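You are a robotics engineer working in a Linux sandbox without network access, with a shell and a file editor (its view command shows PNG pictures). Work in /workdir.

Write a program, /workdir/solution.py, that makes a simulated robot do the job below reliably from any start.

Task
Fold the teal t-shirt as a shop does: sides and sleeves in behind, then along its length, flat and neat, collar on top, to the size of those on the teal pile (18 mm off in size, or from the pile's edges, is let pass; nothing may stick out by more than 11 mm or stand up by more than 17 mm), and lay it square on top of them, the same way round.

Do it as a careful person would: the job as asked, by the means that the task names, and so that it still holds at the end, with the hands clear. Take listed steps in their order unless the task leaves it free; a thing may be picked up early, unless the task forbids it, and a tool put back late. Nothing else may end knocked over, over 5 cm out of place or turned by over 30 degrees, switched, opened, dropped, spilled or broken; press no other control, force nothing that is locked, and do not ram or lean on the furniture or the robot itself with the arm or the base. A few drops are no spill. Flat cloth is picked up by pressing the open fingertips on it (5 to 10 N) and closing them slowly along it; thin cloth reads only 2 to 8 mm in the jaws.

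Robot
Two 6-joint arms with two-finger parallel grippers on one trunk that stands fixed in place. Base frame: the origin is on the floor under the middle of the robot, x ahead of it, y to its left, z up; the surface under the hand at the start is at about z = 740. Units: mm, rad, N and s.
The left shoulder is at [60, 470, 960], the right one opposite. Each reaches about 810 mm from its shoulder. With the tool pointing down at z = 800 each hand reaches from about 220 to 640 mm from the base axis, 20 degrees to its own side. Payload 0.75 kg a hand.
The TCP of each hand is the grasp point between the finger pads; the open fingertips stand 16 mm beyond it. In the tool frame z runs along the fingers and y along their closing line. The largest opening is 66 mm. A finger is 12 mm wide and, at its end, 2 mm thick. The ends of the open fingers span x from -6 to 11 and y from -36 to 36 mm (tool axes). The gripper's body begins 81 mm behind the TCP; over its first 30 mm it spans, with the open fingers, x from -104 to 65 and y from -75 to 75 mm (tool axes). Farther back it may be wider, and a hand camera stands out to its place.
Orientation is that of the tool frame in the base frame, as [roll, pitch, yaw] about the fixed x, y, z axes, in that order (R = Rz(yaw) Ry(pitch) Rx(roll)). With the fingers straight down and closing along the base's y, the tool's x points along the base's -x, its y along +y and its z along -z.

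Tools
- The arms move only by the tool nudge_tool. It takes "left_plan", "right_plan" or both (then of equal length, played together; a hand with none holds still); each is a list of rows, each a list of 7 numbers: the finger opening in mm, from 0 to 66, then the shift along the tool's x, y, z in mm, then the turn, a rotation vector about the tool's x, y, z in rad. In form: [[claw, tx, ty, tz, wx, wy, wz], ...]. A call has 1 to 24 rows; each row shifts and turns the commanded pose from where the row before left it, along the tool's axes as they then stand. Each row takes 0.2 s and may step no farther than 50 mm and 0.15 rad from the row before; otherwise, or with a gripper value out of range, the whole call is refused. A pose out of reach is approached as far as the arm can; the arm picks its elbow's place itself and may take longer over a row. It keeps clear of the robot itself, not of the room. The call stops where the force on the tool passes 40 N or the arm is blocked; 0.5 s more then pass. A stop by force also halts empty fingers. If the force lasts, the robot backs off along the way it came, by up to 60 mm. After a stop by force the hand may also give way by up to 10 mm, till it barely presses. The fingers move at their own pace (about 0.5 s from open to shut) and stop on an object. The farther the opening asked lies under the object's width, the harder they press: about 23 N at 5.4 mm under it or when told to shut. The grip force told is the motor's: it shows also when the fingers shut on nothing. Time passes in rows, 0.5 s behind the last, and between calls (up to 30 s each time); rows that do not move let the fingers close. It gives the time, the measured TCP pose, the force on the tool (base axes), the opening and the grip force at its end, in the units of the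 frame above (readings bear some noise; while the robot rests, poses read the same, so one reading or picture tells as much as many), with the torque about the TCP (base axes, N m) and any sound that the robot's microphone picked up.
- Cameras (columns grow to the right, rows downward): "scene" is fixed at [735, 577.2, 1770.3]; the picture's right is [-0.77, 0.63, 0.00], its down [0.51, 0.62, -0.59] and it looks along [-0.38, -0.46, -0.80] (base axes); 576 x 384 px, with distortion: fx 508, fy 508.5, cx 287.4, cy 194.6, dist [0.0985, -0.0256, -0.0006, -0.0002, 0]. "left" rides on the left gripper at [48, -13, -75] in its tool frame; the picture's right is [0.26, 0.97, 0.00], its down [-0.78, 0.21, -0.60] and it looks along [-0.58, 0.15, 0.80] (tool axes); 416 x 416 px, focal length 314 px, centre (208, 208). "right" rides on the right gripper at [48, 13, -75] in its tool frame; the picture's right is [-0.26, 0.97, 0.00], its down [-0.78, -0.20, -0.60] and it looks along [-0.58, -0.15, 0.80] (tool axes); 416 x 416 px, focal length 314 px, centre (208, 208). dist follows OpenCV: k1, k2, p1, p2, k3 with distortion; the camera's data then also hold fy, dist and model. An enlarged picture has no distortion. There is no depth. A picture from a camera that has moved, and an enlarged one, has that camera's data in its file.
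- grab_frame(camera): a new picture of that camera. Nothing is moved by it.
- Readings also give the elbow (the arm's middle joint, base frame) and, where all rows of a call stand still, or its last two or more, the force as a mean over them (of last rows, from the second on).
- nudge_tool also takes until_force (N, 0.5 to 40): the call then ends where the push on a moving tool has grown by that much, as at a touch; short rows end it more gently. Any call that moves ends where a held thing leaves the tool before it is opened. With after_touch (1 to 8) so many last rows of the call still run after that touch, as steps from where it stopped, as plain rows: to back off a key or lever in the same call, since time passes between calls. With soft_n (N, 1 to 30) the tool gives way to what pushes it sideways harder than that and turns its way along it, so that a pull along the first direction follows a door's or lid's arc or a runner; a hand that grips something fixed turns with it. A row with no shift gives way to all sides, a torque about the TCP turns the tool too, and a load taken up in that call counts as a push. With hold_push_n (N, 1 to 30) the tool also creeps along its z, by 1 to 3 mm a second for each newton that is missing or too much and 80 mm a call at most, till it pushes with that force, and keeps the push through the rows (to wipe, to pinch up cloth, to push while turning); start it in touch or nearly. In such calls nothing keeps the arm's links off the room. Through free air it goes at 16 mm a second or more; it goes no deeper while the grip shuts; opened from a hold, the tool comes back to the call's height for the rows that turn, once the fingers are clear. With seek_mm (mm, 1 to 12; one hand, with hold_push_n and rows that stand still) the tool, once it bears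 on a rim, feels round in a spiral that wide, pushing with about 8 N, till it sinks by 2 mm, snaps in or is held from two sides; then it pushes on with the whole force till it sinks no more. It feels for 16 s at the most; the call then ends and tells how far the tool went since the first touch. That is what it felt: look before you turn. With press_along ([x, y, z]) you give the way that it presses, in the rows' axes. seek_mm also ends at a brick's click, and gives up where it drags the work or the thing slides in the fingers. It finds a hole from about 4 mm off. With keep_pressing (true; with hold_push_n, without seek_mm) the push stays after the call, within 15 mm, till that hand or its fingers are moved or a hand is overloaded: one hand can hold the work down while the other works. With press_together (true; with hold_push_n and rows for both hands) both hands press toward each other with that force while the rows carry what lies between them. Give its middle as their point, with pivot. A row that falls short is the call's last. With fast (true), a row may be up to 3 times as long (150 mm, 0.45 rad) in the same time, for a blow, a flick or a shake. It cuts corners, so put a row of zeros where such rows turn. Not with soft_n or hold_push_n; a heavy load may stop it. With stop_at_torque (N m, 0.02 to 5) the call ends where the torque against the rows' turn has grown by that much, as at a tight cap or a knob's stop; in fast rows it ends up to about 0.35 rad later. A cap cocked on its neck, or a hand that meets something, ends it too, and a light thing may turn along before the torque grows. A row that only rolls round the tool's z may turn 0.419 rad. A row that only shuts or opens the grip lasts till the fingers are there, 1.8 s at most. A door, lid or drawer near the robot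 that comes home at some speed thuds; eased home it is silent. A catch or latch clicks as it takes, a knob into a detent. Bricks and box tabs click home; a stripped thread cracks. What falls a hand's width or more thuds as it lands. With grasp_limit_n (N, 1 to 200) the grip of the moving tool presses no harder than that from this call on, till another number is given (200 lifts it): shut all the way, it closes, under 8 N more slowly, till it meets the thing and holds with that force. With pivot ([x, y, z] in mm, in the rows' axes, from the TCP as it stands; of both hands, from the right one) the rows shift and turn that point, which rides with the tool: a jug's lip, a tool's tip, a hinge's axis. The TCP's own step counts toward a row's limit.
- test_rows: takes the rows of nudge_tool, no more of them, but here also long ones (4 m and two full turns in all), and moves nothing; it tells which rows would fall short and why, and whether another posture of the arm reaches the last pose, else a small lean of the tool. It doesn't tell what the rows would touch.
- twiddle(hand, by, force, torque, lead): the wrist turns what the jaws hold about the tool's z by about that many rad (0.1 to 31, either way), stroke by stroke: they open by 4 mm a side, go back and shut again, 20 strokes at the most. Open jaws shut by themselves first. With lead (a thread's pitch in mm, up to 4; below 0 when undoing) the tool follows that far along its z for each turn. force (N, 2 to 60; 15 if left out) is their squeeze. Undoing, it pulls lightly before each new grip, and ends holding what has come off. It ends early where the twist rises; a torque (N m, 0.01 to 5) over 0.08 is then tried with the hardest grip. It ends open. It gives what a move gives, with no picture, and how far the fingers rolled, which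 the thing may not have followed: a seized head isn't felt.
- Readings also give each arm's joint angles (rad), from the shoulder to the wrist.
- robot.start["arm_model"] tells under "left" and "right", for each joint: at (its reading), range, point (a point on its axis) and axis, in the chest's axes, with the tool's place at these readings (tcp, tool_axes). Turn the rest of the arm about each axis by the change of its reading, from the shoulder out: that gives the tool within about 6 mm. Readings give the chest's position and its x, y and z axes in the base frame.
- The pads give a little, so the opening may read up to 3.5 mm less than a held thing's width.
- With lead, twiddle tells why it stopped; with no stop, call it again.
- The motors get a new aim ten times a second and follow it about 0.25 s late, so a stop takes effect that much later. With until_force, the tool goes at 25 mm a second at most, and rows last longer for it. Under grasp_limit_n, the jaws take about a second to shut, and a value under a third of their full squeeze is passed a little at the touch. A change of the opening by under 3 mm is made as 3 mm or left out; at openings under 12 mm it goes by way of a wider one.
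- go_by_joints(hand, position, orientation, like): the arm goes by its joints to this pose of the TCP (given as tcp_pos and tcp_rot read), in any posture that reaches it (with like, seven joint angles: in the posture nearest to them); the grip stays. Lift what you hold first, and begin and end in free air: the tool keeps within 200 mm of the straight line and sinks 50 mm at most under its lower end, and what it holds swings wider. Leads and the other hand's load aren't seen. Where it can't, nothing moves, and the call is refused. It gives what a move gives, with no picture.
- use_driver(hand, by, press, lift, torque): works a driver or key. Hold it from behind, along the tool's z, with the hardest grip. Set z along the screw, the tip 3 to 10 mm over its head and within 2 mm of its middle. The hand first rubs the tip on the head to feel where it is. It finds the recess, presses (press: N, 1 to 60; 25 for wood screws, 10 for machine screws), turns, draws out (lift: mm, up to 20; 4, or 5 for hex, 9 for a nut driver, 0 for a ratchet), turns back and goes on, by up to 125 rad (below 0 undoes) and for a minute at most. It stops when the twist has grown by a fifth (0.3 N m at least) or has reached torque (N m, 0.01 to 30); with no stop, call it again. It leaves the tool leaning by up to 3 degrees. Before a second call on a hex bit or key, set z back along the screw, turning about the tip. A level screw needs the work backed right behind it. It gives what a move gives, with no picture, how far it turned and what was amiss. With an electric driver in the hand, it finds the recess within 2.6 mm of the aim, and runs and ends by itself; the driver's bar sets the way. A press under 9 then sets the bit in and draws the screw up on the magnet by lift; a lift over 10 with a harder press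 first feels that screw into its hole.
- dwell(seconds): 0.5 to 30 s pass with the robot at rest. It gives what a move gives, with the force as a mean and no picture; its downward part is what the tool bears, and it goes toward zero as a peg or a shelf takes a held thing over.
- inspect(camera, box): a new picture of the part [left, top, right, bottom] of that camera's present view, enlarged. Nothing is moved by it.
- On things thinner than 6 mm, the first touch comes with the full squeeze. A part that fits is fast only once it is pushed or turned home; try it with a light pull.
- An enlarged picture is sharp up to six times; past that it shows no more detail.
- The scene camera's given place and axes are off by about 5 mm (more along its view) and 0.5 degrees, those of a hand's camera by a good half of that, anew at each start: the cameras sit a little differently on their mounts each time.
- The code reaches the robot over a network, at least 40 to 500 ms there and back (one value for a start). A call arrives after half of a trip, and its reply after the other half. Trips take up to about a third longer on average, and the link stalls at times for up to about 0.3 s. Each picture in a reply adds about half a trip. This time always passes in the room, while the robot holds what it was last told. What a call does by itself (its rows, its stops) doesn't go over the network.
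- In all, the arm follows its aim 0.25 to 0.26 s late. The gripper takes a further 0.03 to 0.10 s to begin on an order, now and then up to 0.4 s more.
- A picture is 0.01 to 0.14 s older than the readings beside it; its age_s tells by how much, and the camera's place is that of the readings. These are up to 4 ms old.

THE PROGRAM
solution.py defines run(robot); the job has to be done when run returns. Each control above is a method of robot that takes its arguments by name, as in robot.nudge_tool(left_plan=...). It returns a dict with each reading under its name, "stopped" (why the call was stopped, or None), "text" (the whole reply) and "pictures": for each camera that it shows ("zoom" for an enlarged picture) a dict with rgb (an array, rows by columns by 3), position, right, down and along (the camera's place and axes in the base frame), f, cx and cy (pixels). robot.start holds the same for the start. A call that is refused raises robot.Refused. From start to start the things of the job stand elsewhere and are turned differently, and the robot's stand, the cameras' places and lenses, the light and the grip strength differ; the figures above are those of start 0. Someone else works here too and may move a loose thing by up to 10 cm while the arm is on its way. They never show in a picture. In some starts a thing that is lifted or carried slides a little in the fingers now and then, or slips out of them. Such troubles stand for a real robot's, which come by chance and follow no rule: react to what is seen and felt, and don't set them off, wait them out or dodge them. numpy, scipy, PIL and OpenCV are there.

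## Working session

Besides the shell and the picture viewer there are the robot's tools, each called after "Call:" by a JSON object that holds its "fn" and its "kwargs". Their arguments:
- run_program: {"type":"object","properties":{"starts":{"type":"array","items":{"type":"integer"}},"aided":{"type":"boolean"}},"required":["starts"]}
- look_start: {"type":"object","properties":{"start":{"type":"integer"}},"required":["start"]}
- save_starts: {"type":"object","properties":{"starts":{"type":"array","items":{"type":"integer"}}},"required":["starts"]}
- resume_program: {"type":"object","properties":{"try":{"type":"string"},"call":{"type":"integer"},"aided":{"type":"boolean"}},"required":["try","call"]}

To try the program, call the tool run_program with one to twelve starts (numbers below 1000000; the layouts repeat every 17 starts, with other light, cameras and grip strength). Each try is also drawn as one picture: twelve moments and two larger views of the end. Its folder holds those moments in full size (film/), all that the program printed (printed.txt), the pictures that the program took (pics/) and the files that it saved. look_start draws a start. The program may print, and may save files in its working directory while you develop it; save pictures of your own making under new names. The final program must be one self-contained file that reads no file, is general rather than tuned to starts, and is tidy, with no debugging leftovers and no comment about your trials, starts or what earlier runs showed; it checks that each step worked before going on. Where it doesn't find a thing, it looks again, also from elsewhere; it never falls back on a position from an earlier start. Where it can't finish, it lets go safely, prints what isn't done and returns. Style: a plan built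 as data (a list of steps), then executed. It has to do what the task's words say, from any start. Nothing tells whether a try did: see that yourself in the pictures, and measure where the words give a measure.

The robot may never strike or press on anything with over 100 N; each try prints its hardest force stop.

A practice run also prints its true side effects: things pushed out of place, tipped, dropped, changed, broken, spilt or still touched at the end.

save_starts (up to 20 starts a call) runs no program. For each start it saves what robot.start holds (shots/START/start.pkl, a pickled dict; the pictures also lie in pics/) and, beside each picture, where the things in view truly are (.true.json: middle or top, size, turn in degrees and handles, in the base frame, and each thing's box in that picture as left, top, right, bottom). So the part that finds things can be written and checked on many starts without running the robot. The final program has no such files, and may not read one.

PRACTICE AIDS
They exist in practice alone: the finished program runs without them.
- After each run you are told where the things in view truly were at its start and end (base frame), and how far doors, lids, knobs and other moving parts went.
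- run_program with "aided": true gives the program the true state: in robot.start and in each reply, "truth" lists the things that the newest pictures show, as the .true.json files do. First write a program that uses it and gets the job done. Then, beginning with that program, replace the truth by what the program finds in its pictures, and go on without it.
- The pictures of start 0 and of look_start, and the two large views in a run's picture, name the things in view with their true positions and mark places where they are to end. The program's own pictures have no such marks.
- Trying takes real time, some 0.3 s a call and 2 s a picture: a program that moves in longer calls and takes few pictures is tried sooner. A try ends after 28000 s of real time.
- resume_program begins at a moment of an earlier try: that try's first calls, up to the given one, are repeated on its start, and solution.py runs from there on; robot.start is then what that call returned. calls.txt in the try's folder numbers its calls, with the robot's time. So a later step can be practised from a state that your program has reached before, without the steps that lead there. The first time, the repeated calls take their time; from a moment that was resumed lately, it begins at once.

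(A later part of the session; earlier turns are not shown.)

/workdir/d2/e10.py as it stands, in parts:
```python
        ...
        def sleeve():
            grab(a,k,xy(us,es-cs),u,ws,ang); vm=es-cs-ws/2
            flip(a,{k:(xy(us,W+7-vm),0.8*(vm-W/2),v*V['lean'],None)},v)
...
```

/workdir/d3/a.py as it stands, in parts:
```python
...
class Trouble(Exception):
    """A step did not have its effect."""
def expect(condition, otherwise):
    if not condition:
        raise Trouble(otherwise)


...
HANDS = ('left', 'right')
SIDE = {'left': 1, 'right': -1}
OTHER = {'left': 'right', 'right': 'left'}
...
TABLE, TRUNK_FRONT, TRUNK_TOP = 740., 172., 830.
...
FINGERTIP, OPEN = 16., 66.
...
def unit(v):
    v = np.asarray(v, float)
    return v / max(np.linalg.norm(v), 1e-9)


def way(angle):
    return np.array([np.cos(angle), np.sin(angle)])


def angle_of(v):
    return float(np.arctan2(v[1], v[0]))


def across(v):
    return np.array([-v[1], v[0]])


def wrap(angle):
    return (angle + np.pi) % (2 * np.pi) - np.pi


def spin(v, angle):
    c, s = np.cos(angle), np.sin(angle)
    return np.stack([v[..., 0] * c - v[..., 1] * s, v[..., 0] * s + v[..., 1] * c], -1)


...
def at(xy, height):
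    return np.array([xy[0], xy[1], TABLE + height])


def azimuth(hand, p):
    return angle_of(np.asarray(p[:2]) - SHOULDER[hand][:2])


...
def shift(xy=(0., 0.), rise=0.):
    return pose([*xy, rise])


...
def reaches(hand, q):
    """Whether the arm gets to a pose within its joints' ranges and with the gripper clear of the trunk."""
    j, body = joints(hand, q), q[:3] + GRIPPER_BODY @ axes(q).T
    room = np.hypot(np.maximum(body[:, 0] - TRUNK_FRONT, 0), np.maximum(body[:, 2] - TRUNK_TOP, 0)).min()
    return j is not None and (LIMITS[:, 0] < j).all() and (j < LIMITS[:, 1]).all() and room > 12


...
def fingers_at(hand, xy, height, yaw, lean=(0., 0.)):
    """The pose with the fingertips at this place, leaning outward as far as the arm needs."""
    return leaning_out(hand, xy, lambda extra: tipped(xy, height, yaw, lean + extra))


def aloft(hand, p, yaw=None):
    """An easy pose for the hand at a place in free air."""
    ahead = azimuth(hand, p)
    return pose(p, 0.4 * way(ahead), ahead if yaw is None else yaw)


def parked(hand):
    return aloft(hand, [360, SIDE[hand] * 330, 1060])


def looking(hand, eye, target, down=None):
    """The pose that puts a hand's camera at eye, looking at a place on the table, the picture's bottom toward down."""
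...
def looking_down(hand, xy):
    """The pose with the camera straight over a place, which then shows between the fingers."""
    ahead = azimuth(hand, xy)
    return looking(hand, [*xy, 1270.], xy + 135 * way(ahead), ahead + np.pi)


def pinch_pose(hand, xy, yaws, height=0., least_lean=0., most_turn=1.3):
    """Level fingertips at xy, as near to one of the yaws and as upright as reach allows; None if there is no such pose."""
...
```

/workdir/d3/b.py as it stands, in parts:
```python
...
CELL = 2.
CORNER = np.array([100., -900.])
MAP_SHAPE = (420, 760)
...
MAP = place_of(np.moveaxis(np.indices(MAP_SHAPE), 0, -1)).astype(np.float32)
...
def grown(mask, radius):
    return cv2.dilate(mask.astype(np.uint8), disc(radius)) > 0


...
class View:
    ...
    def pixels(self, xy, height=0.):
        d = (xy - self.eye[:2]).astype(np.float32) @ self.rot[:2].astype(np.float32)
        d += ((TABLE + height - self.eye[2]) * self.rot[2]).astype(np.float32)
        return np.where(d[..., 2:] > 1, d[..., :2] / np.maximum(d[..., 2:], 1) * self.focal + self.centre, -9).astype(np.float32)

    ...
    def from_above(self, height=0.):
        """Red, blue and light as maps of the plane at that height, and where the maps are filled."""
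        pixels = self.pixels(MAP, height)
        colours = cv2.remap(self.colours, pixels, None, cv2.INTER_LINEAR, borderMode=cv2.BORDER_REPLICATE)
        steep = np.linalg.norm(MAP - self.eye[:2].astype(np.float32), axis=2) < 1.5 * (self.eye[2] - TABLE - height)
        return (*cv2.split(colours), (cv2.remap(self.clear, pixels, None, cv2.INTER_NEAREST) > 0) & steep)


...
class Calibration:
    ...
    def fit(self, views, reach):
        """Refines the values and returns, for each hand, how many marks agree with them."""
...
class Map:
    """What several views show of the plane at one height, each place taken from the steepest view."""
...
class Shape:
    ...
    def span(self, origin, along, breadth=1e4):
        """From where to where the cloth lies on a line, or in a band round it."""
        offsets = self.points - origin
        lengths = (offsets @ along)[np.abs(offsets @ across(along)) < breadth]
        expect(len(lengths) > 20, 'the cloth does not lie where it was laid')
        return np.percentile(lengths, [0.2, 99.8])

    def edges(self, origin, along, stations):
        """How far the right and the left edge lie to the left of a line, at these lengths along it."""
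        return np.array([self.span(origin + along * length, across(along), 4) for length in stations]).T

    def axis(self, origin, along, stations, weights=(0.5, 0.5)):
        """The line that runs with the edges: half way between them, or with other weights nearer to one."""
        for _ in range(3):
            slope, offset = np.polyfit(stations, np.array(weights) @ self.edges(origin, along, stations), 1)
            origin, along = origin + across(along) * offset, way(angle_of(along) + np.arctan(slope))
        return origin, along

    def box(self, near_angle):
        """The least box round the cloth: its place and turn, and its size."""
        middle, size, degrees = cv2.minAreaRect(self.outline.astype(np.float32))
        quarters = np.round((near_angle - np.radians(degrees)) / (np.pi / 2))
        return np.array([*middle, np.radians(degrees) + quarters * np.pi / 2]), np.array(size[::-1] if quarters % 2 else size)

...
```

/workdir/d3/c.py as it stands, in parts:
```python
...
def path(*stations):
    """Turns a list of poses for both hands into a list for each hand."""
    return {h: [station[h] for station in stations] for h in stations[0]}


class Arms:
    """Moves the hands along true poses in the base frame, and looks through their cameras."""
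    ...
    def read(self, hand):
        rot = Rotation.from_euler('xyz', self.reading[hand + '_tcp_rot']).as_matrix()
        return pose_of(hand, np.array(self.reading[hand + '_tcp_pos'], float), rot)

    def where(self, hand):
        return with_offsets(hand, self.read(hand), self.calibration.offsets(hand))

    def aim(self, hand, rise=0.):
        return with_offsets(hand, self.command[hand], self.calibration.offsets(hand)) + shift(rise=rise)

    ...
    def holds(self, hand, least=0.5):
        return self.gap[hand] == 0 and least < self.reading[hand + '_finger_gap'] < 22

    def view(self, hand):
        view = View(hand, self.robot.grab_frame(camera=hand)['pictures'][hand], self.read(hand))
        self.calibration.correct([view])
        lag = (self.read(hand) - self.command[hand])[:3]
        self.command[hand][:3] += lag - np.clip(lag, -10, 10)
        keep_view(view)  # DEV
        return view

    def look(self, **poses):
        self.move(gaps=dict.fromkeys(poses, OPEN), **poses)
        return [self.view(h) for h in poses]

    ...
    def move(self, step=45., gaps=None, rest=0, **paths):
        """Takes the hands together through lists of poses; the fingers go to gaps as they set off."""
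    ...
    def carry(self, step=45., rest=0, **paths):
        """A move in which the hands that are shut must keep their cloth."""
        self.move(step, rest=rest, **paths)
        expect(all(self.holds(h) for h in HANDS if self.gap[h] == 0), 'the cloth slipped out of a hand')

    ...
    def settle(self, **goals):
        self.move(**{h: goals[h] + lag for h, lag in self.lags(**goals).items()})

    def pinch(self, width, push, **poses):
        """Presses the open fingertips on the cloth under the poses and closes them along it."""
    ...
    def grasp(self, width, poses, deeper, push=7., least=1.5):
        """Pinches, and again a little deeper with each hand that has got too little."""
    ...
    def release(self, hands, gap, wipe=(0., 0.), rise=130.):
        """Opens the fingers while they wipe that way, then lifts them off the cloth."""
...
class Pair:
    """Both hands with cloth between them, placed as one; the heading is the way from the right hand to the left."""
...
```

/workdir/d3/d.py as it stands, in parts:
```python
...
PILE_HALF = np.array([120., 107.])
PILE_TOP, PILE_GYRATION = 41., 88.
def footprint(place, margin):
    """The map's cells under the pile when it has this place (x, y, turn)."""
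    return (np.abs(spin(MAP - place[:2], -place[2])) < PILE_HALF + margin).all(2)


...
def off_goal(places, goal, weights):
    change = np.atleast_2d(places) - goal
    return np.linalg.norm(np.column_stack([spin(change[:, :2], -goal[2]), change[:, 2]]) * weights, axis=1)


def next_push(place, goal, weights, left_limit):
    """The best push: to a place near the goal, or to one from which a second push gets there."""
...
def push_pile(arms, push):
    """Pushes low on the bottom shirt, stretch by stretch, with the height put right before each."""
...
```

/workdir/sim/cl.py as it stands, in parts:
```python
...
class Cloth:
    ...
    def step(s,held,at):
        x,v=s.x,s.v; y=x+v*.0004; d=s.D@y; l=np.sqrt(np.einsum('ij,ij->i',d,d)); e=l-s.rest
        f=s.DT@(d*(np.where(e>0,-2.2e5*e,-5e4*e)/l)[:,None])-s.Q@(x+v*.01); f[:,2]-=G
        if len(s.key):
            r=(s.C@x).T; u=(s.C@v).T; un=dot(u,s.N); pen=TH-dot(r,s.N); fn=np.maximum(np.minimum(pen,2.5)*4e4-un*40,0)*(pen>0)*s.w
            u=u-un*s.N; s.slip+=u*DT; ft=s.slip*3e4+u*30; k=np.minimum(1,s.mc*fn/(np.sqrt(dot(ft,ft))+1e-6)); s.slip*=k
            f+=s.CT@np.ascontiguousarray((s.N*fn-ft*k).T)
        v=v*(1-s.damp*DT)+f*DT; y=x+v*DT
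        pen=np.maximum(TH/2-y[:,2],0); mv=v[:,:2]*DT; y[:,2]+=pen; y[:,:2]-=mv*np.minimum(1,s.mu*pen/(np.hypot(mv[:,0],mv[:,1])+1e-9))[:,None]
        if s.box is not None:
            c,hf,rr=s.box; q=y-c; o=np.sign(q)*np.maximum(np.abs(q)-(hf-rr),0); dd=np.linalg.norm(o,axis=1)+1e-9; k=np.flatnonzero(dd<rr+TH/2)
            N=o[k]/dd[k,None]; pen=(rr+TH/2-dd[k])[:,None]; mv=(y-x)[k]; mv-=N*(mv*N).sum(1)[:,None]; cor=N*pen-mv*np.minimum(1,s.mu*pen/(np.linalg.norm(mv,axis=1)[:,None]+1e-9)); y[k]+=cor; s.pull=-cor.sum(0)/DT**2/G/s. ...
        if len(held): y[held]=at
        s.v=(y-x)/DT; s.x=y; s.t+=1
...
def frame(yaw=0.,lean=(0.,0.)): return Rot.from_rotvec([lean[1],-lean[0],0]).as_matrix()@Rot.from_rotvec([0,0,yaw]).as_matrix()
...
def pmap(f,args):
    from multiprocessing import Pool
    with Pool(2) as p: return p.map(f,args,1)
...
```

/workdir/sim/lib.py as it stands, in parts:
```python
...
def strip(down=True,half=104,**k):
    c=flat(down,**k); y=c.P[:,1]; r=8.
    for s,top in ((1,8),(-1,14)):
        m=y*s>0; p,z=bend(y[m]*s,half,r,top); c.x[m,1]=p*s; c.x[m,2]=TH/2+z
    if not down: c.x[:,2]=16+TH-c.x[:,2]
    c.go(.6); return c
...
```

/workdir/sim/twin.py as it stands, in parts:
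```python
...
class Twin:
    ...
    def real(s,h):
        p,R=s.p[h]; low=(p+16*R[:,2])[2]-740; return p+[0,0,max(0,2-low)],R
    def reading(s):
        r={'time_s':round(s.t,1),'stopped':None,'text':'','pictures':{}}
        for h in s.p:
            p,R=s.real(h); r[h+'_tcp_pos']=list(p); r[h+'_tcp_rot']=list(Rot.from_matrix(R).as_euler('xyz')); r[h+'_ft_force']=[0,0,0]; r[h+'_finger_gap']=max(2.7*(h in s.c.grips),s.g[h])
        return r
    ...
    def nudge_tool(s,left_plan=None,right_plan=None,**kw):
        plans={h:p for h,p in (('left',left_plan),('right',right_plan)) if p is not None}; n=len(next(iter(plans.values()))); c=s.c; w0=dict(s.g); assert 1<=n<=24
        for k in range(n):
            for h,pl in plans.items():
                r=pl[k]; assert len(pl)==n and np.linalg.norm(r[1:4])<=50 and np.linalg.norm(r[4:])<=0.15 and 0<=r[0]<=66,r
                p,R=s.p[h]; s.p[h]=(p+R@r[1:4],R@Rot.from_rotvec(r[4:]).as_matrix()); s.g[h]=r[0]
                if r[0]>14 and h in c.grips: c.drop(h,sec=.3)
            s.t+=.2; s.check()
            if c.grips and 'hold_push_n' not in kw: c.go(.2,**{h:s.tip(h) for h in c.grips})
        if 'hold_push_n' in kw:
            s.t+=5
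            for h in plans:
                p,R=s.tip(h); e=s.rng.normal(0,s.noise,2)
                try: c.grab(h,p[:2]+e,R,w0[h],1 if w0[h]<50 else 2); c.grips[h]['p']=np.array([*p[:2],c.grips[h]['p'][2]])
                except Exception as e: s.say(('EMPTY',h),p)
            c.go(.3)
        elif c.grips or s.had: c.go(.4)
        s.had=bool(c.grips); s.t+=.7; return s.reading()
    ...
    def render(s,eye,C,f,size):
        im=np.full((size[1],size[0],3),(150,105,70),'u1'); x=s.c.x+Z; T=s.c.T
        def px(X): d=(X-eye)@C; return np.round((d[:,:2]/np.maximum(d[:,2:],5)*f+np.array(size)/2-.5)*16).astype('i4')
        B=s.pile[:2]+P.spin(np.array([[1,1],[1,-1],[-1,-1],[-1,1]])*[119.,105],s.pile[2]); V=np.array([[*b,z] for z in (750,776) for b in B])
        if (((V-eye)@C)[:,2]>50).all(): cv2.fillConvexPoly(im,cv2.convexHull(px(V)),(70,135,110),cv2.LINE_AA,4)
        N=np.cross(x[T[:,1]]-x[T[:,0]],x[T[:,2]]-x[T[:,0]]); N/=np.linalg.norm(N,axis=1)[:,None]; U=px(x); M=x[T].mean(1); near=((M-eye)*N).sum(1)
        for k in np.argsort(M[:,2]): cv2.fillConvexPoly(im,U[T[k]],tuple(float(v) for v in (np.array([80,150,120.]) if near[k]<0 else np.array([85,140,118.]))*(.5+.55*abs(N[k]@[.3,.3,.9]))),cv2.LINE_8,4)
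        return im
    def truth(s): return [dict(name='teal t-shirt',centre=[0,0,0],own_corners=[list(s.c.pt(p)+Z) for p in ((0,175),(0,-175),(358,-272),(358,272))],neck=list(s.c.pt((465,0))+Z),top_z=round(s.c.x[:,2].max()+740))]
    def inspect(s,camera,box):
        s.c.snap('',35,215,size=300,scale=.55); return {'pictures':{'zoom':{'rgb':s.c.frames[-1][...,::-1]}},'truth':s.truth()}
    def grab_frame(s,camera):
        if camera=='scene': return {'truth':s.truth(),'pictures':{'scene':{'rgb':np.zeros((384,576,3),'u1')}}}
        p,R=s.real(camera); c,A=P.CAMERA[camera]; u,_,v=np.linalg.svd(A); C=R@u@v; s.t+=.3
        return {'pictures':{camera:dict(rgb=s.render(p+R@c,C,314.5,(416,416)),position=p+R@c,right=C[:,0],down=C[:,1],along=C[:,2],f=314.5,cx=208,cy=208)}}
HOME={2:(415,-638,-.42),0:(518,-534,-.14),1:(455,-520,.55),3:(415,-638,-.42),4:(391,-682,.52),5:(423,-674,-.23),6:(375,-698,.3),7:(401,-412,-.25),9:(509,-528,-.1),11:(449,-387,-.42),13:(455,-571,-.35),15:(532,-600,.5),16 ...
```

```bash
cd /workdir/d3 && cat > e.py <<'E'
# ---------------------------------------------------------------- the steps

OVERVIEW = [((340, 215, 1260), (340, 100), 1.57), ((450, 215, 1230), (610, 100), 1.57)]
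SURVEY = [((300, 250, 1250), (450, 200), -2.4), ((330, 300, 1150), (480, 250), 0), ((450, 250, 1050), (500, 300), 0),
          ((330, 520, 1200), (480, 560), 0), ((400, 500, 1250), (450, 520), 1.7), ((330, 330, 1250), (480, 200), 1.57)] + OVERVIEW
STRIP_EDGE, STRIP_TURN = np.array([280., 112.]), 0.1


class Job:
    """What the steps share: the arms, the pile's place and where it belongs, and the shirt as last seen."""

    def __init__(self, robot):
        self.arms = Arms(robot)
        self.pile = self.home = self.shirt = None
        self.first_way, self.regrasps, self.on_pile = (0, 1), 1, False

    def sweep(self, stations, middle=0.):
        """Views from the left hand's stations and their mirror images for the right hand."""
        views = []
        for (x, y, z), (to_x, to_y), down in stations:
            views += self.arms.look(**{h: looking(h, [x, middle + s * y, z], [to_x, middle + s * to_y], s * down)
                                       for h, s in SIDE.items()})
        return views

    def find_shirt(self, views, height=0.):
        pieces = Map(views, height).pieces(footprint(self.pile, 18))
        expect(pieces, 'the shirt is not in sight')
        self.shirt = pieces[0]
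        return self.shirt

    def overview(self, middle=0., height=0., name='o'):
        order = -1 if self.arms.where('left')[0] > 430 else 1
        views = self.sweep(OVERVIEW[::order], middle)
        record(self, views, name, middle)  # DEV
        return self.find_shirt(views, height)

    def find_pile(self, near, without=False):
        """Looks down on the pile, from a second place if it is not where it was expected."""
        for _ in range(3):
            views = self.arms.look(right=looking_down('right', near[:2]))
            pieces = Map(views, PILE_TOP + (11 if self.on_pile else -5)).pieces(without, 15000)
            expect(pieces, 'the pile is not in sight')
            shape = min(pieces, key=lambda piece: np.linalg.norm(piece.middle - near[:2]))
            self.pile, size = shape.box(near[2])
            record_pile(self, views, size)  # DEV
            if np.linalg.norm((self.pile - near)[:2]) < 45:
                break
            near = self.pile
        return shape

    def slide_pile(self, goal, weights, left_limit, without=False):
        for _ in range(5):
            off = off_goal(self.pile, goal, weights)[0]
            if off < 14:
                break
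            push, cost = next_push(self.pile, goal, weights, left_limit)
            log('PUSH', self.pile.round(2), goal.round(2), round(off), 'cost', round(cost), push.places[-1, 0].round(2))  # DEV
            if cost > 1.5 * off - 6:
                break
            push_pile(self.arms, push)
            self.find_pile(push.places[-1, 0], without)
        return off_goal(self.pile, goal, weights)[0]


def survey(job):
    """Calibrates the arms on the table's marks, and finds the pile and the shirt."""
    views = []
    for middle in (0., -120., 120.):
        views += job.sweep(SURVEY if not views else SURVEY[3:], middle)
        agreeing = [job.arms.calibration.fit(views, reach) for reach in (70, 16)][-1]
        log(agreeing)  # DEV
        for piece in Map(views, PILE_TOP - 5).pieces():
            emblem = piece.emblem()
            if emblem is not None:
                place, size = piece.box(angle_of(piece.middle - emblem))
                log('PIECE', place.round(2), size.round(), round(piece.area / size.prod(), 2))  # DEV
                if np.abs(size / 2 - PILE_HALF).max() < 22 and piece.area > 0.8 * size.prod():
                    job.pile = place
        if job.pile is not None and min(agreeing.values()) >= 40:
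            break
    draw(views, 'm0.png')  # DEV
    expect(job.pile is not None, 'the teal pile is not in sight')
    job.find_shirt(views[-6:])


def tip_pose(hand, shirt, toward, depth):
    tip, out = shirt.tip(toward)
    yaws = sorted((angle_of(out), angle_of(-out)), key=lambda yaw: abs(wrap(yaw - azimuth(hand, tip))))
    return pinch_pose(hand, tip - depth * out, yaws)


def take_tip(job, hand, toward, viewpoint, depth=20., shirt=None):
    """Pinches the shirt where it reaches farthest that way, looking anew before each further try."""
    for extra in (0, 8, 16, 40):
        q = tip_pose(hand, shirt or job.find_shirt(job.arms.look(**{hand: viewpoint})), toward, depth + extra)
        shirt = None
        if q is not None:
            job.arms.pinch(44., 7., **{hand: q})
            if job.arms.holds(hand):
                return
            job.arms.release([hand], OPEN)
    raise Trouble('the fingers did not get a corner of the shirt')


def take_corner(job):
    """The left hand takes the shirt by an outer point."""
    ways = [w for w in (job.first_way, (0, 1), (-1, 1), (-1, 0), (1, 0)) if tip_pose('left', job.shirt, w, 20) is not None]
    expect(ways, 'the shirt lies out of reach')
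    tip = job.shirt.tip(ways[0])[0]
    viewpoint = looking('left', [max(tip[0] - 60, 270), tip[1] + 50, 1020], tip)
    job.arms.move(left=viewpoint, right=looking('right', [380, -330, 1100], [420, -100]))
    take_tip(job, 'left', ways[0], viewpoint)


def take_diagonal(job):
    """Hung by one point and trailed aside, the shirt ends in its farthest corner, which the other hand takes."""
    arms, holder = job.arms, 'left'
    for _ in range(job.regrasps):
        free, s = OTHER[holder], SIDE[holder]
        if arms.gap[free] == 0:
            arms.release([free], OPEN, rise=40)
        arms.carry(**{holder: [arms.aim(holder, 150) + shift([-20, -s * 40]), aloft(holder, [350, -s * 50, 1200]),
                               aloft(holder, [320, -s * 110, 1355])],
                      free: [looking(free, [380, -s * 380, 1100], [420, -s * 150])] * 3})
        viewpoint = looking(free, [360, -s * 130, 1080], [380, -s * 30])
        trail = ((320, -110, 1300), (340, 60, 1235), (380, 220, 1110), (400, 390, 960))
        arms.carry(**{holder: [aloft(holder, [x, s * y, z]) for x, y, z in trail],
                      free: [arms.aim(free)] * 2 + [looking(free, [380, -s * 250, 1080], [400, -s * 60]), viewpoint]})
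        take_tip(job, free, (0, -s), viewpoint, 24.)
        holder = free
    arms.carry(**{holder: arms.aim(holder, 150), OTHER[holder]: aloft(OTHER[holder], [380, -SIDE[holder] * 350, 1080])})


def take_sleeves(job):
    """Laid out by its diagonal, the shirt trails its free sleeve near the hand that has the hem, which changes over."""
    arms, middle = job.arms, 115.
    stations = ((330, 1190), (280, 1160), (290, 1110), (420, 1040), (590, 870))
    arms.carry(**{h: [aloft(h, [x, middle + s * 245, z]) for x, z in stations] for h, s in SIDE.items()})
    for hand in ('right', 'left'):
        s = SIDE[hand]
        viewpoint = looking(hand, [350, middle + s * 225, 1130], [380, middle + s * 105])
        arms.move(gaps={hand: OPEN}, **{hand: [arms.aim(hand), arms.aim(hand), arms.aim(hand, 100) + shift([-30, 0]), viewpoint]})
        shirt = job.find_shirt([arms.view(hand)])
        record(job, KEPT_VIEWS[-1:], 'm2')  # DEV
        if hand == 'left' or shirt.tip((-1, 0))[0][1] < middle + 10:
            take_tip(job, hand, (-1, s * 0.36), viewpoint, shirt=shirt)
            break
        take_tip(job, hand, (0.7, -1), looking(hand, [500, -180, 1080], [530, -80]), 24.)
    other = OTHER[hand]
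    arms.carry(**{hand: arms.aim(hand, 230) + shift([0, -80 if hand == 'right' else 0]),
                  other: aloft(other, [500, 280 if other == 'left' else -210, 1020], -0.9 * SIDE[other])})


def side_by_side(middle, half, height, turned=0., inward=0.3):
    line = way(np.pi / 2 + turned)
    return {h: fingers_at(h, np.array(middle) + s * half * line, height, turned - s * np.pi / 2, -s * inward * line)
            for h, s in SIDE.items()}


def lay_by_sleeves(job):
    """Lays the shirt down away from the robot, so that its hem lies flat in front."""
    y = np.clip(job.pile[1] + 415, 0, 40)
    stations = ((380, 205, 470), (250, 225, 460))
    job.arms.carry(**path(*[side_by_side((x, y), half, height) for x, half, height in stations]))
    job.arms.carry(**path(*[side_by_side((x, y), 225, height) for x, height in ((250, 400), (400, 290), (560, 120), (625, 25))]))
    job.arms.release(HANDS, 44.)
    shirt = job.overview(name='m4')
    width = np.linalg.norm(shirt.tip((-1, 1))[0] - shirt.tip((-1, -1))[0])
    log('M4', round(width), shirt.area, shirt.tip((-1, 1))[0], shirt.tip((-1, -1))[0])  # DEV
    expect(290 < width < 385, 'the hem does not lie spread')


def pinch_near(hand, xy, inward, yaw, **options):
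    """The pose for a pinch at xy, or as little farther inward as the arm needs."""
    for depth in (0, 6, 12, 20, 30):
        q = pinch_pose(hand, xy + depth * inward, [yaw], most_turn=0.5, **options)
        if q is not None:
            log('TAKE', hand, xy.round(), round(yaw, 2), depth, q.round(2))  # DEV
            return q
    raise Trouble('the cloth lies out of reach')


def lay_by_hem(job):
    """Hangs the shirt by the corners of its hem and lays it down toward the robot, flat with the collar away."""
    arms = job.arms
    corners = {h: job.shirt.tip((-1, s))[0] for h, s in SIDE.items()}
    line = unit(corners['left'] - corners['right'])
    up = -across(line)
    arms.grasp(34., {h: pinch_near(h, corners[h] + 17 * up - 14 * s * line, up, angle_of(-s * line)) for h, s in SIDE.items()},
               dict.fromkeys(HANDS, 8 * up))
    half = Pair(arms).span / 2 + 4
    rising = (((340, 0), half - 4, 170), ((480, 0), half, 380), ((620, -4), half, 485), ((722, -8), half, 475, -0.06))
    arms.carry(rest=2, **path(*[side_by_side(*station) for station in rising]))
    sinking = ((665, 425), (570, 360), (470, 280), (380, 180), (308, 82), (281, 32))
    arms.carry(**path(*[side_by_side((x, 56 - 0.088 * x), half, height, -0.085) for x, height in sinking]))
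    arms.move(25, **side_by_side((270, 32), half, 6, -0.085, 0.15))
    arms.release(HANDS, 46., (-14, 0))
    shirt = job.overview(15., name='m5')
    hem, along = body_of(shirt)
    widths = np.diff(shirt.edges(hem, along, np.arange(40, 250, 30)), axis=0)[0]
    length, emblem = shirt.span(hem, along)[1], shirt.emblem()
    log('M5', hem.round(), along.round(3), widths.round(), round(length), None if emblem is None else spin(emblem - hem, -angle_of(along)).round())  # DEV
    expect(np.abs(widths - 348).max() < 32 and 435 < length < 505, 'the shirt does not lie flat')
    if emblem is None:
        job.first_way = (-1, -1)
    expect(emblem is not None, 'the shirt lies face down')
    expect(np.abs(spin(emblem - hem, -angle_of(along)) - [length - 168, 0]).max() < 25, 'the shirt does not lie straight')


def body_of(shirt):
    """The middle of the spread shirt's hem, and the way from there to its collar."""
    middle, along = shirt.axis(shirt.middle, way(-0.08), np.arange(-170, 1, 10))
    return middle + along * shirt.span(middle, along, 120)[0], along


def tuck_first_side(job):
    """Hangs the shirt by the line of the first fold, turns it across and lays it down over that side and sleeve."""
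    arms, width = job.arms, V['sw']
    hem, along = body_of(job.shirt)
    right = -across(along)
    at_hem, at_collar = (hem + right * (half - 9) for half in V['halves'])
    ends = job.shirt.span(at_hem, along, 6)[0] + 18, job.shirt.span(at_collar, along, 6)[1] - 21
    poses = {'left': pinch_near('left', at_hem + along * ends[0], along, angle_of(along)),
             'right': pinch_near('right', at_collar + along * ends[1], -along, angle_of(along))}
    arms.grasp(width, poses, {'left': 6 * along, 'right': -6 * along}, least=2.3)
    pair, out, heading = Pair(arms), way(STRIP_TURN), np.pi / 2 + STRIP_TURN
    end = STRIP_EDGE + out * (width / 2 + 5)
    arms.carry(rest=3, **path(pair(pair.middle + [3, 10], pair.heading, 70, keep=1),
                              pair(pair.middle + [5, 45], pair.heading - 0.3, 180, keep=0.5),
                              pair((480, 25), heading + 0.65, 300), pair((575, 110), heading + 0.2, 378),
                              pair(end + 338 * out, heading, 366, slack=-3)))

    def laying(ahead, height):
        return pair(end + ahead * out, heading, height, 0.35, (0, -0.4 * (ahead < 200)), slack=-3)

    arms.carry(38, **path(*[laying(*p) for p in ((310, 305), (250, 238), (195, 168), (160, 125), (95, 70), (50, 35))]))
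    arms.move(25, **path(laying(14, 16), laying(0, 10)))
    arms.settle(**laying(0, 10))
    arms.release(HANDS, width + 4, -out * V['wipe1'])
    shirt = job.overview(STRIP_EDGE[1], 3., name='f0')
    edge, along = near_edge_of(shirt)
    far, near = shirt.edges(edge, along, np.arange(-180, 201, 20))
    emblem = shirt.emblem()
    log('F0', edge.round(), along.round(3), near.round(), (near - far)[-9:].round(), shirt.span(edge, along).round(), None if emblem is None else spin(emblem - edge, -angle_of(along)).round())  # DEV
    expect(emblem is not None and np.abs(near).max() < 20 and np.abs(far[-8:] + 275).max() < 40, 'the first side is not tucked in well')


def near_edge_of(shirt):
    return shirt.axis(STRIP_EDGE + 100 * way(STRIP_TURN), way(np.pi / 2 + STRIP_TURN), np.arange(-170, 171, 10), (0, 1))


def tuck_second_side(job):
    """Lifts the line of the second fold until that side and sleeve hang, and lays it back over them."""
    arms, width = job.arms, V['sw']
    edge, along = near_edge_of(job.shirt)
    out = -across(along)
    at_hem, at_collar = (edge + out * (2 * half - 15) for half in V['halves'])
    ends = job.shirt.span(at_hem, along, 6)[1] - 18, job.shirt.span(at_collar, along, 6)[0] + 21
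    poses = {'left': pinch_near('left', at_hem + along * ends[0], -along, angle_of(-along)),
             'right': pinch_near('right', at_collar + along * ends[1], along, angle_of(along))}
    arms.grasp(width, poses, {'left': -6 * along, 'right': 6 * along}, least=2.3)
    pair = Pair(arms)
    end = pair.middle - out * ((pair.middle - (at_hem + at_collar) / 2) @ out + V['short'])

    def over(back, height, forward=0.):
        return pair(end - back * out, pair.heading, height, forward, keep=1., slack=-3)

    arms.carry(35, rest=2, **path(over(18, 42), over(53, 95), over(98, 133), over(128, V['apex'])))
    arms.carry(28, **path(*[over(back, height, V['lean2']) for back, height in ((124, 112), (87, 66), (47, 34), (13, 16), (0, 10))]))
    arms.settle(**over(0, 10, V['lean2']))
    arms.release(HANDS, width + 4, out * V['wipe2'])
    shirt = job.overview(STRIP_EDGE[1], 6., name='f1')
    collar, along = strip_of(shirt, along)
    widths = np.diff(shirt.edges(collar, along, np.arange(50, 451, 25)), axis=0)[0]
    emblem = shirt.emblem()
    log('F1', collar.round(), along.round(3), widths.round(), shirt.span(collar, along).round(), None if emblem is None else spin(emblem - collar, -angle_of(along)).round())  # DEV
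    expect(emblem is not None and 150 < widths.min() and widths.max() < 250, 'the second side is not tucked in well')


def strip_of(shirt, along):
    """The middle of the strip's collar end, and the way from there along the strip."""
    half = np.diff(shirt.span(shirt.middle, along))[0] / 2 - 45
    middle, along = shirt.axis(shirt.middle, along, np.linspace(-half, half, 30))
    return middle + along * shirt.span(middle, along)[0], along


def fetch_pile(job):
    """Slides the pile up to the shirt, where both hands reach it."""
    limit = job.shirt.points[:, 1].min() - 6
    shirt = grown(job.shirt.mask, 12)
    job.arms.move(left=parked('left'), right=job.arms.aim('right'))
    job.find_pile(job.pile, shirt)
    job.home = job.pile if job.home is None else job.home
    goal = np.array([V['px'], limit - 144, V['pa']])
    off = job.slide_pile(goal, np.array([0.8, 0.9, 75]), limit, shirt)
    log('FETCHED', job.pile.round(2), goal.round(2), round(off))  # DEV
    expect(off < 40, 'the pile did not come near enough')


def fold_onto(job, place, top, along, chest, name):
    """Hangs the strip by the line of its cross fold and lays it down with the collar on top."""
    arms, width = job.arms, V['lw']
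    collar, along = strip_of(job.shirt, along)
    line = -across(along)
    right, left = job.shirt.edges(collar, along, chest + np.arange(-40, 1, 10)).mean(1)
    crease, half = collar + along * chest - line * (right + left) / 2, (left - right) / 2 - V['inset']
    lean = np.arccos((half - 22) / 142) - 0.75
    poses = {h: pinch_near(h, crease + s * half * line, -s * line, angle_of(-s * line), height=4., least_lean=lean) for h, s in SIDE.items()}
    arms.move(gaps=dict.fromkeys(HANDS, width), **{h: poses[h] + shift(s * 40 * line, 150) for h, s in SIDE.items()})
    arms.grasp(width, poses, {h: s * 3 * line for h, s in SIDE.items()}, V['lpush'], least=4.6)
    pair, forward = Pair(arms), way(place[2])
    skew, length = wrap(pair.heading - angle_of(line)), (pair.middle - collar) @ along
    heading = place[2] + np.pi / 2 + 0.7 * skew
    end = place[:2] - forward * (length / 2 - 12) + across(forward) * ((pair.middle - crease) @ line)
    log('FOLD', 'skew', round(skew, 3), 'length', round(length), 'half', round(half), 'lean', round(lean, 2), 'end', end.round())  # DEV

    def both(middle, heading, height, forward=0., slack=V['slack']):
        reached = -pair(middle, heading, height, forward, (lean, lean), slack=slack)['left'][3:5] @ way(heading)
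        return pair(middle, heading, height, forward, (lean, lean + V['sym'] * (reached - lean)), slack=slack)

    toward = -along * V['peel'] if np.cos(pair.heading - heading) > 0.5 else 0. * along
    hanging = both(end + forward * V['hang'], heading, top + 252)
    arms.carry(35, **path(*[both(pair.middle + toward * share, pair.heading, height, slack=8) for share, height in ((0.2, 60), (0.7, 170), (1, 260))]))
    arms.carry(35, **path(both((pair.middle + toward + end + forward * V['hang']) / 2, (pair.heading + heading) / 2, top + 265, slack=8),
                          both(end + forward * V['hang'], heading, top + 252, slack=8)))
    arms.settle(**hanging)
    zoom(arms.robot, name + 'h', at(end + forward * V['hang'], top + 130), (80, 75))  # DEV
    tilt = next((t for t in np.arange(V['flean'], -0.3, -0.05) if reaches('left', both(end - 22 * forward, heading, top + 15, t)['left'])), -0.3)
    log('TILT', round(tilt, 2))  # DEV
    lags = arms.lags(**hanging)
    stations = [both(end + forward * V['hang'] * share, heading, top + height, max(tilt, 0.35 * share))
                for share, height in ((0.89, 203), (0.64, 138), (0.36, 74), (0.16, 38))]
    arms.carry(30, **{h: [q + lags[h] * [1, 1, 0.5, 0, 0, 0] for q in qs] for h, qs in path(*stations).items()})
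    job.on_pile = top > 0
    for _ in range(2):
        arms.settle(**both(end, heading, top + V['plow'], tilt))
    arms.release(HANDS, V['lgap'], -forward * V['lwipe'])
    arms.move(**{h: [arms.aim(h, 40) + shift([30, s * 70]), aloft(h, [380, place[1] + s * 260, 1080])] for h, s in SIDE.items()})


def fold_on_table(job):
    if V['two']:
        place = np.array([395., 75., 0.3])
        fold_onto(job, place, 0., way(np.pi / 2 + STRIP_TURN), V['chest'] + 22, 'g0')
        views = job.sweep(OVERVIEW[:1], 75.)
        job.find_shirt(views, 14.)
        record_packet(job, views, place, 0., 'g0')  # DEV


def fold_onto_pile(job):
    fold_onto(job, job.pile, PILE_TOP, way(0.3 + np.pi) if V['two'] else way(np.pi / 2 + STRIP_TURN), V['chest'], 'g1')
    place = job.pile
    job.find_pile(place)
    record_packet(job, KEPT_VIEWS[-1:], place, PILE_TOP, 'g1')  # DEV
    job.pile = place


def return_pile(job):
    """Slides the pile back to where it stood."""
    off = job.slide_pile(job.home, np.array([0.8, 0.8, 70]), 60., False if job.on_pile else grown(job.shirt.mask, 12))
    job.arms.move(**{h: parked(h) for h in HANDS})
    expect(off < 35, 'the pile is not back in its place')


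def start_over(job):
    """Leaves the shirt loose in the middle of the table, the hands empty and the pile in its place."""
    arms = job.arms
    holder = next((h for h in HANDS if arms.holds(h)), None)
    free = [h for h in HANDS if h != holder]
    arms.release(free, OPEN, rise=90)
    arms.move(**{h: parked(h) for h in free})
    if holder is None and job.on_pile:
        holder, spot = 'right', job.pile[:2] + spin(np.array([70., 60.]), job.pile[2])
        arms.grasp(50., {holder: pinch_near(holder, spot, -way(job.pile[2]), job.pile[2], height=PILE_TOP + 8)},
                   {holder: -20 * way(job.pile[2])})
    if holder:
        lowering = ((340, -60, 1300), (320, 60, 1340), (350, 70, 1150), (370, 110, 960), (380, 190, 830))
        arms.move(**{holder: [arms.aim(holder, 100)] + [aloft(holder, p) for p in lowering]})
        arms.release([holder], OPEN)
    job.on_pile, job.regrasps = False, 2
    job.overview(40., name='r')
    if job.home is not None:
        return_pile(job)


# ---------------------------------------------------------------- the plan

PLAN = [('take the shirt by a corner', take_corner),
        ('take the opposite corner', take_diagonal),
        ('take both sleeves', take_sleeves),
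        ('lay the shirt out by its sleeves', lay_by_sleeves),
        ('lay it flat by its hem', lay_by_hem),
        ('tuck in the first side and sleeve', tuck_first_side),
        ('tuck in the second side and sleeve', tuck_second_side),
        ('fold it on the table', fold_on_table),
        ('slide the pile within reach', fetch_pile),
        ('fold the shirt along its length onto the pile', fold_onto_pile),
        ('slide the pile back', return_pile)]


def run(robot):
    choose_variant(robot)  # DEV
    job = Job(robot)
    survey(job)
    for attempt in range(3):
        try:
            if attempt:
                start_over(job)
            for name, step in PLAN:
                log('STEP', name)  # DEV
                step(job)
                job.first_way = (0.45, 1)
            break
        except Trouble as trouble:
            print(f'{name}: {trouble}')
            log('TROUBLE', name, trouble)  # DEV
            if job.arms.reading['time_s'] > 215:
                break
    finish(job)  # DEV
E
cat > dev.py <<'E'
import pickle
V={}; KEPT_VIEWS=[]; COUNT={}
def log(*a):
    with open('log.txt','a') as f:
        with np.printoptions(suppress=True,linewidth=250): print(*a,file=f)
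def cell_of(xy): return (np.asarray(xy,float)-CORNER)/CELL
CENTRES=[(481,137),(368,-62),(354,35),(353,-45),(352,-45),(439,-117),(393,-25),(523,88),(456,96),(423,118),(534,77),(432,64),(552,118),(475,42),(473,42),(490,-160),(544,92)]
def layout(t): return int(np.argmin(np.linalg.norm(np.array(CENTRES)-t['centre'][:2],axis=1)))
def note_move(s,tracks,off):
    r=s.reading
    with np.printoptions(suppress=True,linewidth=250):
        log(' t',r['time_s'],r['stopped'] or '','SHORT' if off>=60 else '',*[f"| {h[0]} {s.where(h)[:3].round(0)} {s.where(h)[3:].round(2)} err {(s.read(h)-s.command[h])[:3].round(0)} F {r[h+'_ft_force']} gap {r[h+'_finger_gap']}" for h in tracks])
def keep_view(v):
    KEPT_VIEWS.append(v)
    with open('views.pkl','ab') as f: pickle.dump({k:x for k,x in v.__dict__.items() if k not in ('colours','clear')},f)
    log('  view',len(KEPT_VIEWS)-1,v.hand)
def shirt_of(r):
    for t in r.get('truth') or []:
        if t['name']=='teal t-shirt': return t
def tell(robot,cams=('right','left','scene')):
    if 'truth' not in robot.start: return
    for c in cams:
        r=robot.grab_frame(camera=c); t=shirt_of(r)
        for u in r.get('truth') or []:
            if u['name']=='folded teal t-shirt': log('  SLAB',u['centre'],u['yaw'])
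        if t: log('  TRUTH',{k:t[k] for k in t if k not in ('name','box','handles')}); return t
def draw(views,name=None,height=0.,pts=(),polys=(),box=None,zoom=1):
    out=np.zeros(MAP_SHAPE+(3,),'u1'); W=np.zeros(MAP_SHAPE)
    for v in views:
        seen=v.from_above(height)[3]; w=seen/(np.linalg.norm(MAP-v.eye[:2],axis=2)+0.35*(v.eye[2]-TABLE))
        im=cv2.remap(np.ascontiguousarray(v.rgb),v.pixels(MAP,height),None,cv2.INTER_LINEAR); b=w>W; out[b]=im[b]; W[b]=w[b]
    out=cv2.resize(out,None,fx=zoom,fy=zoom,interpolation=cv2.INTER_CUBIC)
    c=lambda p:tuple(int(round((t+.5)*zoom-.5)) for t in cell_of(p[:2])[::-1])
    for x in range(200,900,100):
        for y in range(-800,600,100): cv2.circle(out,c((x,y)),1 if y and x!=400 else 2,(255,255,0),-1)
    for k,p in enumerate(pts): cv2.circle(out,c(p),3,[(255,0,0),(255,0,255),(0,0,255),(255,255,255)][k%4],1)
    for k,P in enumerate(polys): cv2.polylines(out,[np.array([c(p) for p in P],'i4')],True,[(255,0,0),(255,0,255),(0,0,255)][k%3],1)
    if box is not None:
        (i0,j0),(i1,j1)=(np.clip(cell_of(b),0,None).astype(int)*zoom for b in (box[:2],box[2:])); out=out[i0:i1,j0:j1]
    out=np.ascontiguousarray(out[::-1,::-1])
    if name: cv2.imwrite(name,out[...,::-1])
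    return out
def numbered(name):
    COUNT[name]=COUNT.get(name,-1)+1; return name+('_%d'%COUNT[name] if COUNT[name] else '')
def record(job,views,name,middle=0.):
    t=tell(job.arms.robot,(views[-1].hand,)) if name!='m2' else None
    draw(views,numbered(name)+'.png',zoom=2,box=np.array([170,-340+middle,770,340+middle]),pts=[np.array(c[:2]) for c in t['own_corners']+[t['neck']]] if t else [])
def outline_at(p): return [p[:2]+spin(np.array(k)*[122,107.5],p[2]) for k in ((1,1),(1,-1),(-1,-1),(-1,1))]
def record_pile(job,views,size):
    log('PILE',job.pile.round(2),size.round()); tell(job.arms.robot,('right',))
    draw(views,numbered('p')+'.png',52 if job.on_pile else 36,zoom=2,box=np.array([*(job.pile[:2]-190),*(job.pile[:2]+190)]),polys=[outline_at(job.pile)])
def zoom(robot,name,p,half=(85,70)):
    c=robot.start['pictures']['scene']
    d=np.asarray(p,float)-c['position']; x,y=np.array([d@c['right'],d@c['down']])/(d@c['along'])*c['f']+[c['cx'],c['cy']]
    x,y=np.clip(x,half[0],575-half[0]),np.clip(y,half[1],383-half[1]); r=robot.inspect(camera='scene',box=[int(x-half[0]),int(y-half[1]),int(x+half[0]),int(y+half[1])])
    cv2.imwrite(numbered(name)+'.png',r['pictures']['zoom']['rgb'][...,::-1]); t=shirt_of(r)
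    if t: log('  TRUTH',name,{k:t[k] for k in t if k not in ('name','box','handles')})
def record_packet(job,views,place,top,name):
    draw(views,numbered(name)+'.png',top+14,zoom=3,box=np.array([*(place[:2]-180),*(place[:2]+180)]),polys=[outline_at(place)])
    s=min(Map(views,top+12).pieces(),key=lambda p:np.linalg.norm(p.middle-place[:2])); u=way(place[2]); e=s.emblem()
    log('PACKET',name,place.round(2),'len',s.span(place[:2],u).round(),'edges',*s.edges(place[:2],u,np.arange(-90,91,30)).round(),'emblem',None if e is None else spin(e-place[:2],-place[2]).round())
    zoom(job.arms.robot,name+'z',at(place[:2],top+20),(70,58))
def finish(job):
    log('HOME',job.home,job.pile); tell(job.arms.robot)
def choose_variant(robot):
    L=layout(shirt_of(robot.start)); V.update(variant(ORDER.index(L) if L in ORDER else 0)); log('layout',L,V)
E
cat > v.py <<'E'
ORDER=[0,1,2,4,5,6,7,9,11,13,15,16]
def variant(n):
    return dict(pushh=7.,pushlean=.45,sw=40.,halves=((103,103),(96,104))[n//2%2],wipe1=(16,26)[n//6],short=(3,9)[n//3%2],apex=142,lean2=(0.,-.25)[n%2],wipe2=(24,12)[n%2],
      two=n%2==1,px=(385,400)[n%2],pa=.3,lw=(48.,56.)[n//4%2],inset=(46,38,54)[n%3],lpush=9.,slack=1,sym=(1.,0.)[n//2%3==2],peel=120,hang=(222,236)[n//6],flean=.35,plow=(17,24)[n//2%2],lgap=44.,lwipe=20,chest=243)
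E
cat > /workdir/m3.sh <<'E'
#!/bin/bash
cd /workdir; ./mk.sh d3/a.py d3/b.py d3/dev.py d3/v.py d3/c.py d3/d.py d3/e.py
E
chmod +x /workdir/m3.sh; cp /workdir/solution.py /workdir/d2/sol017.py; /workdir/m3.sh
cd /workdir && cat > sim/w2.py <<'E'
from twin import *
import traceback
def job(n):
    L=P.ORDER[n]; d=f'/workdir/runs/tw_start{L}'; os.system(f'rm -rf {d}; mkdir -p {d}'); os.chdir(d)
    P.V.update(P.variant(n)); P.COUNT.clear()
    c=Cloth(lb=13); c.x[:,0]+=290; r=Twin(c,HOME[L]); r.start['truth']=[]; j=P.Job(r); j.pile=r.pile.copy(); P.log('layout',L,P.V)
    def pushed(arms,push):
        r.pushing=True; c.box=None; old=r.pile.copy(); PUSH(arms,push); r.pile=push.places[-1,0]+r.rng.normal(0,1,3)*[5,5,.03]; r.pushing=False
        if j.on_pile: c.x[:,:2]=r.pile[:2]+P.spin(c.x[:,:2]-old[:2],r.pile[2]-old[2])
        if r.pile[1]>-320: c.box=(np.array([*r.pile[:2],0]),np.array([122,107,41.]),12,r.pile[2])
    P.push_pile=pushed
    try:
        j.overview(name='m4')
        for name,step in P.PLAN[4:]: P.log('STEP',name); step(j); r.out.append(f'{step.__name__} {r.t:.0f}')
    except Exception as e: r.out.append(traceback.format_exc()[-700:])
    print(n,L,'\n'.join(r.out),flush=True)
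PUSH=P.push_pile
pmap(job,[int(v) for v in sys.argv[1].split(',')])
E
python3 - <<'E'
import re
s=open('/workdir/sim/cl.py').read()
s=s.replace("c,hf,rr=s.box; q=y-c;","c,hf,rr=s.box[:3]; Rb=frame(s.box[3] if len(s.box)>3 else 0.); q=(y-c)@Rb;").replace("N=o[k]/dd[k,None]; pen=(rr","N=(o[k]/dd[k,None])@Rb.T; pen=(rr")
open('/workdir/sim/cl.py','w').write(s)
s=open('/workdir/sim/twin.py').read()
s=s.replace("        return im\n    def truth","""            if np.linalg.norm(s.c.P[T[k]].mean(0)-[310,0])<42 and near[k]<0: cv2.fillConvexPoly(im,U[T[k]],(240,230,170),cv2.LINE_8,4)
        return im
    def truth""").replace("1 if w0[h]<50 else 2","1 if w0[h]<46 else 2").replace("max(2.7*(h in s.c.grips),s.g[h])","max((2.7 if len(s.c.grips[h]['idx'])<5 else 6.5) if h in s.c.grips else 0,s.g[h])")
s=s.replace("return p+[0,0,max(0,2-low)],R","return p+[0,0,max(0,2-low)],R")
open('/workdir/sim/twin.py','w').write(s)
E
cd sim && time python3 w2.py 0,1
```

```text
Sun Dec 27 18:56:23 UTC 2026Traceback (most recent call last):
  File "/workdir/sim/w2.py", line 1, in <module>
    from twin import *
  File "/workdir/sim/twin.py", line 70
    if np.linalg.norm(s.c.P[T[k]].mean(0)-[310,0])<42 and near[k]<0: cv2.fillConvexPoly(im,U[T[k]],(240,230,170),cv2.LINE_8,4)
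IndentationError: unexpected indent

real	0m0.051s
user	0m0.050s
sys	0m0.000s
```

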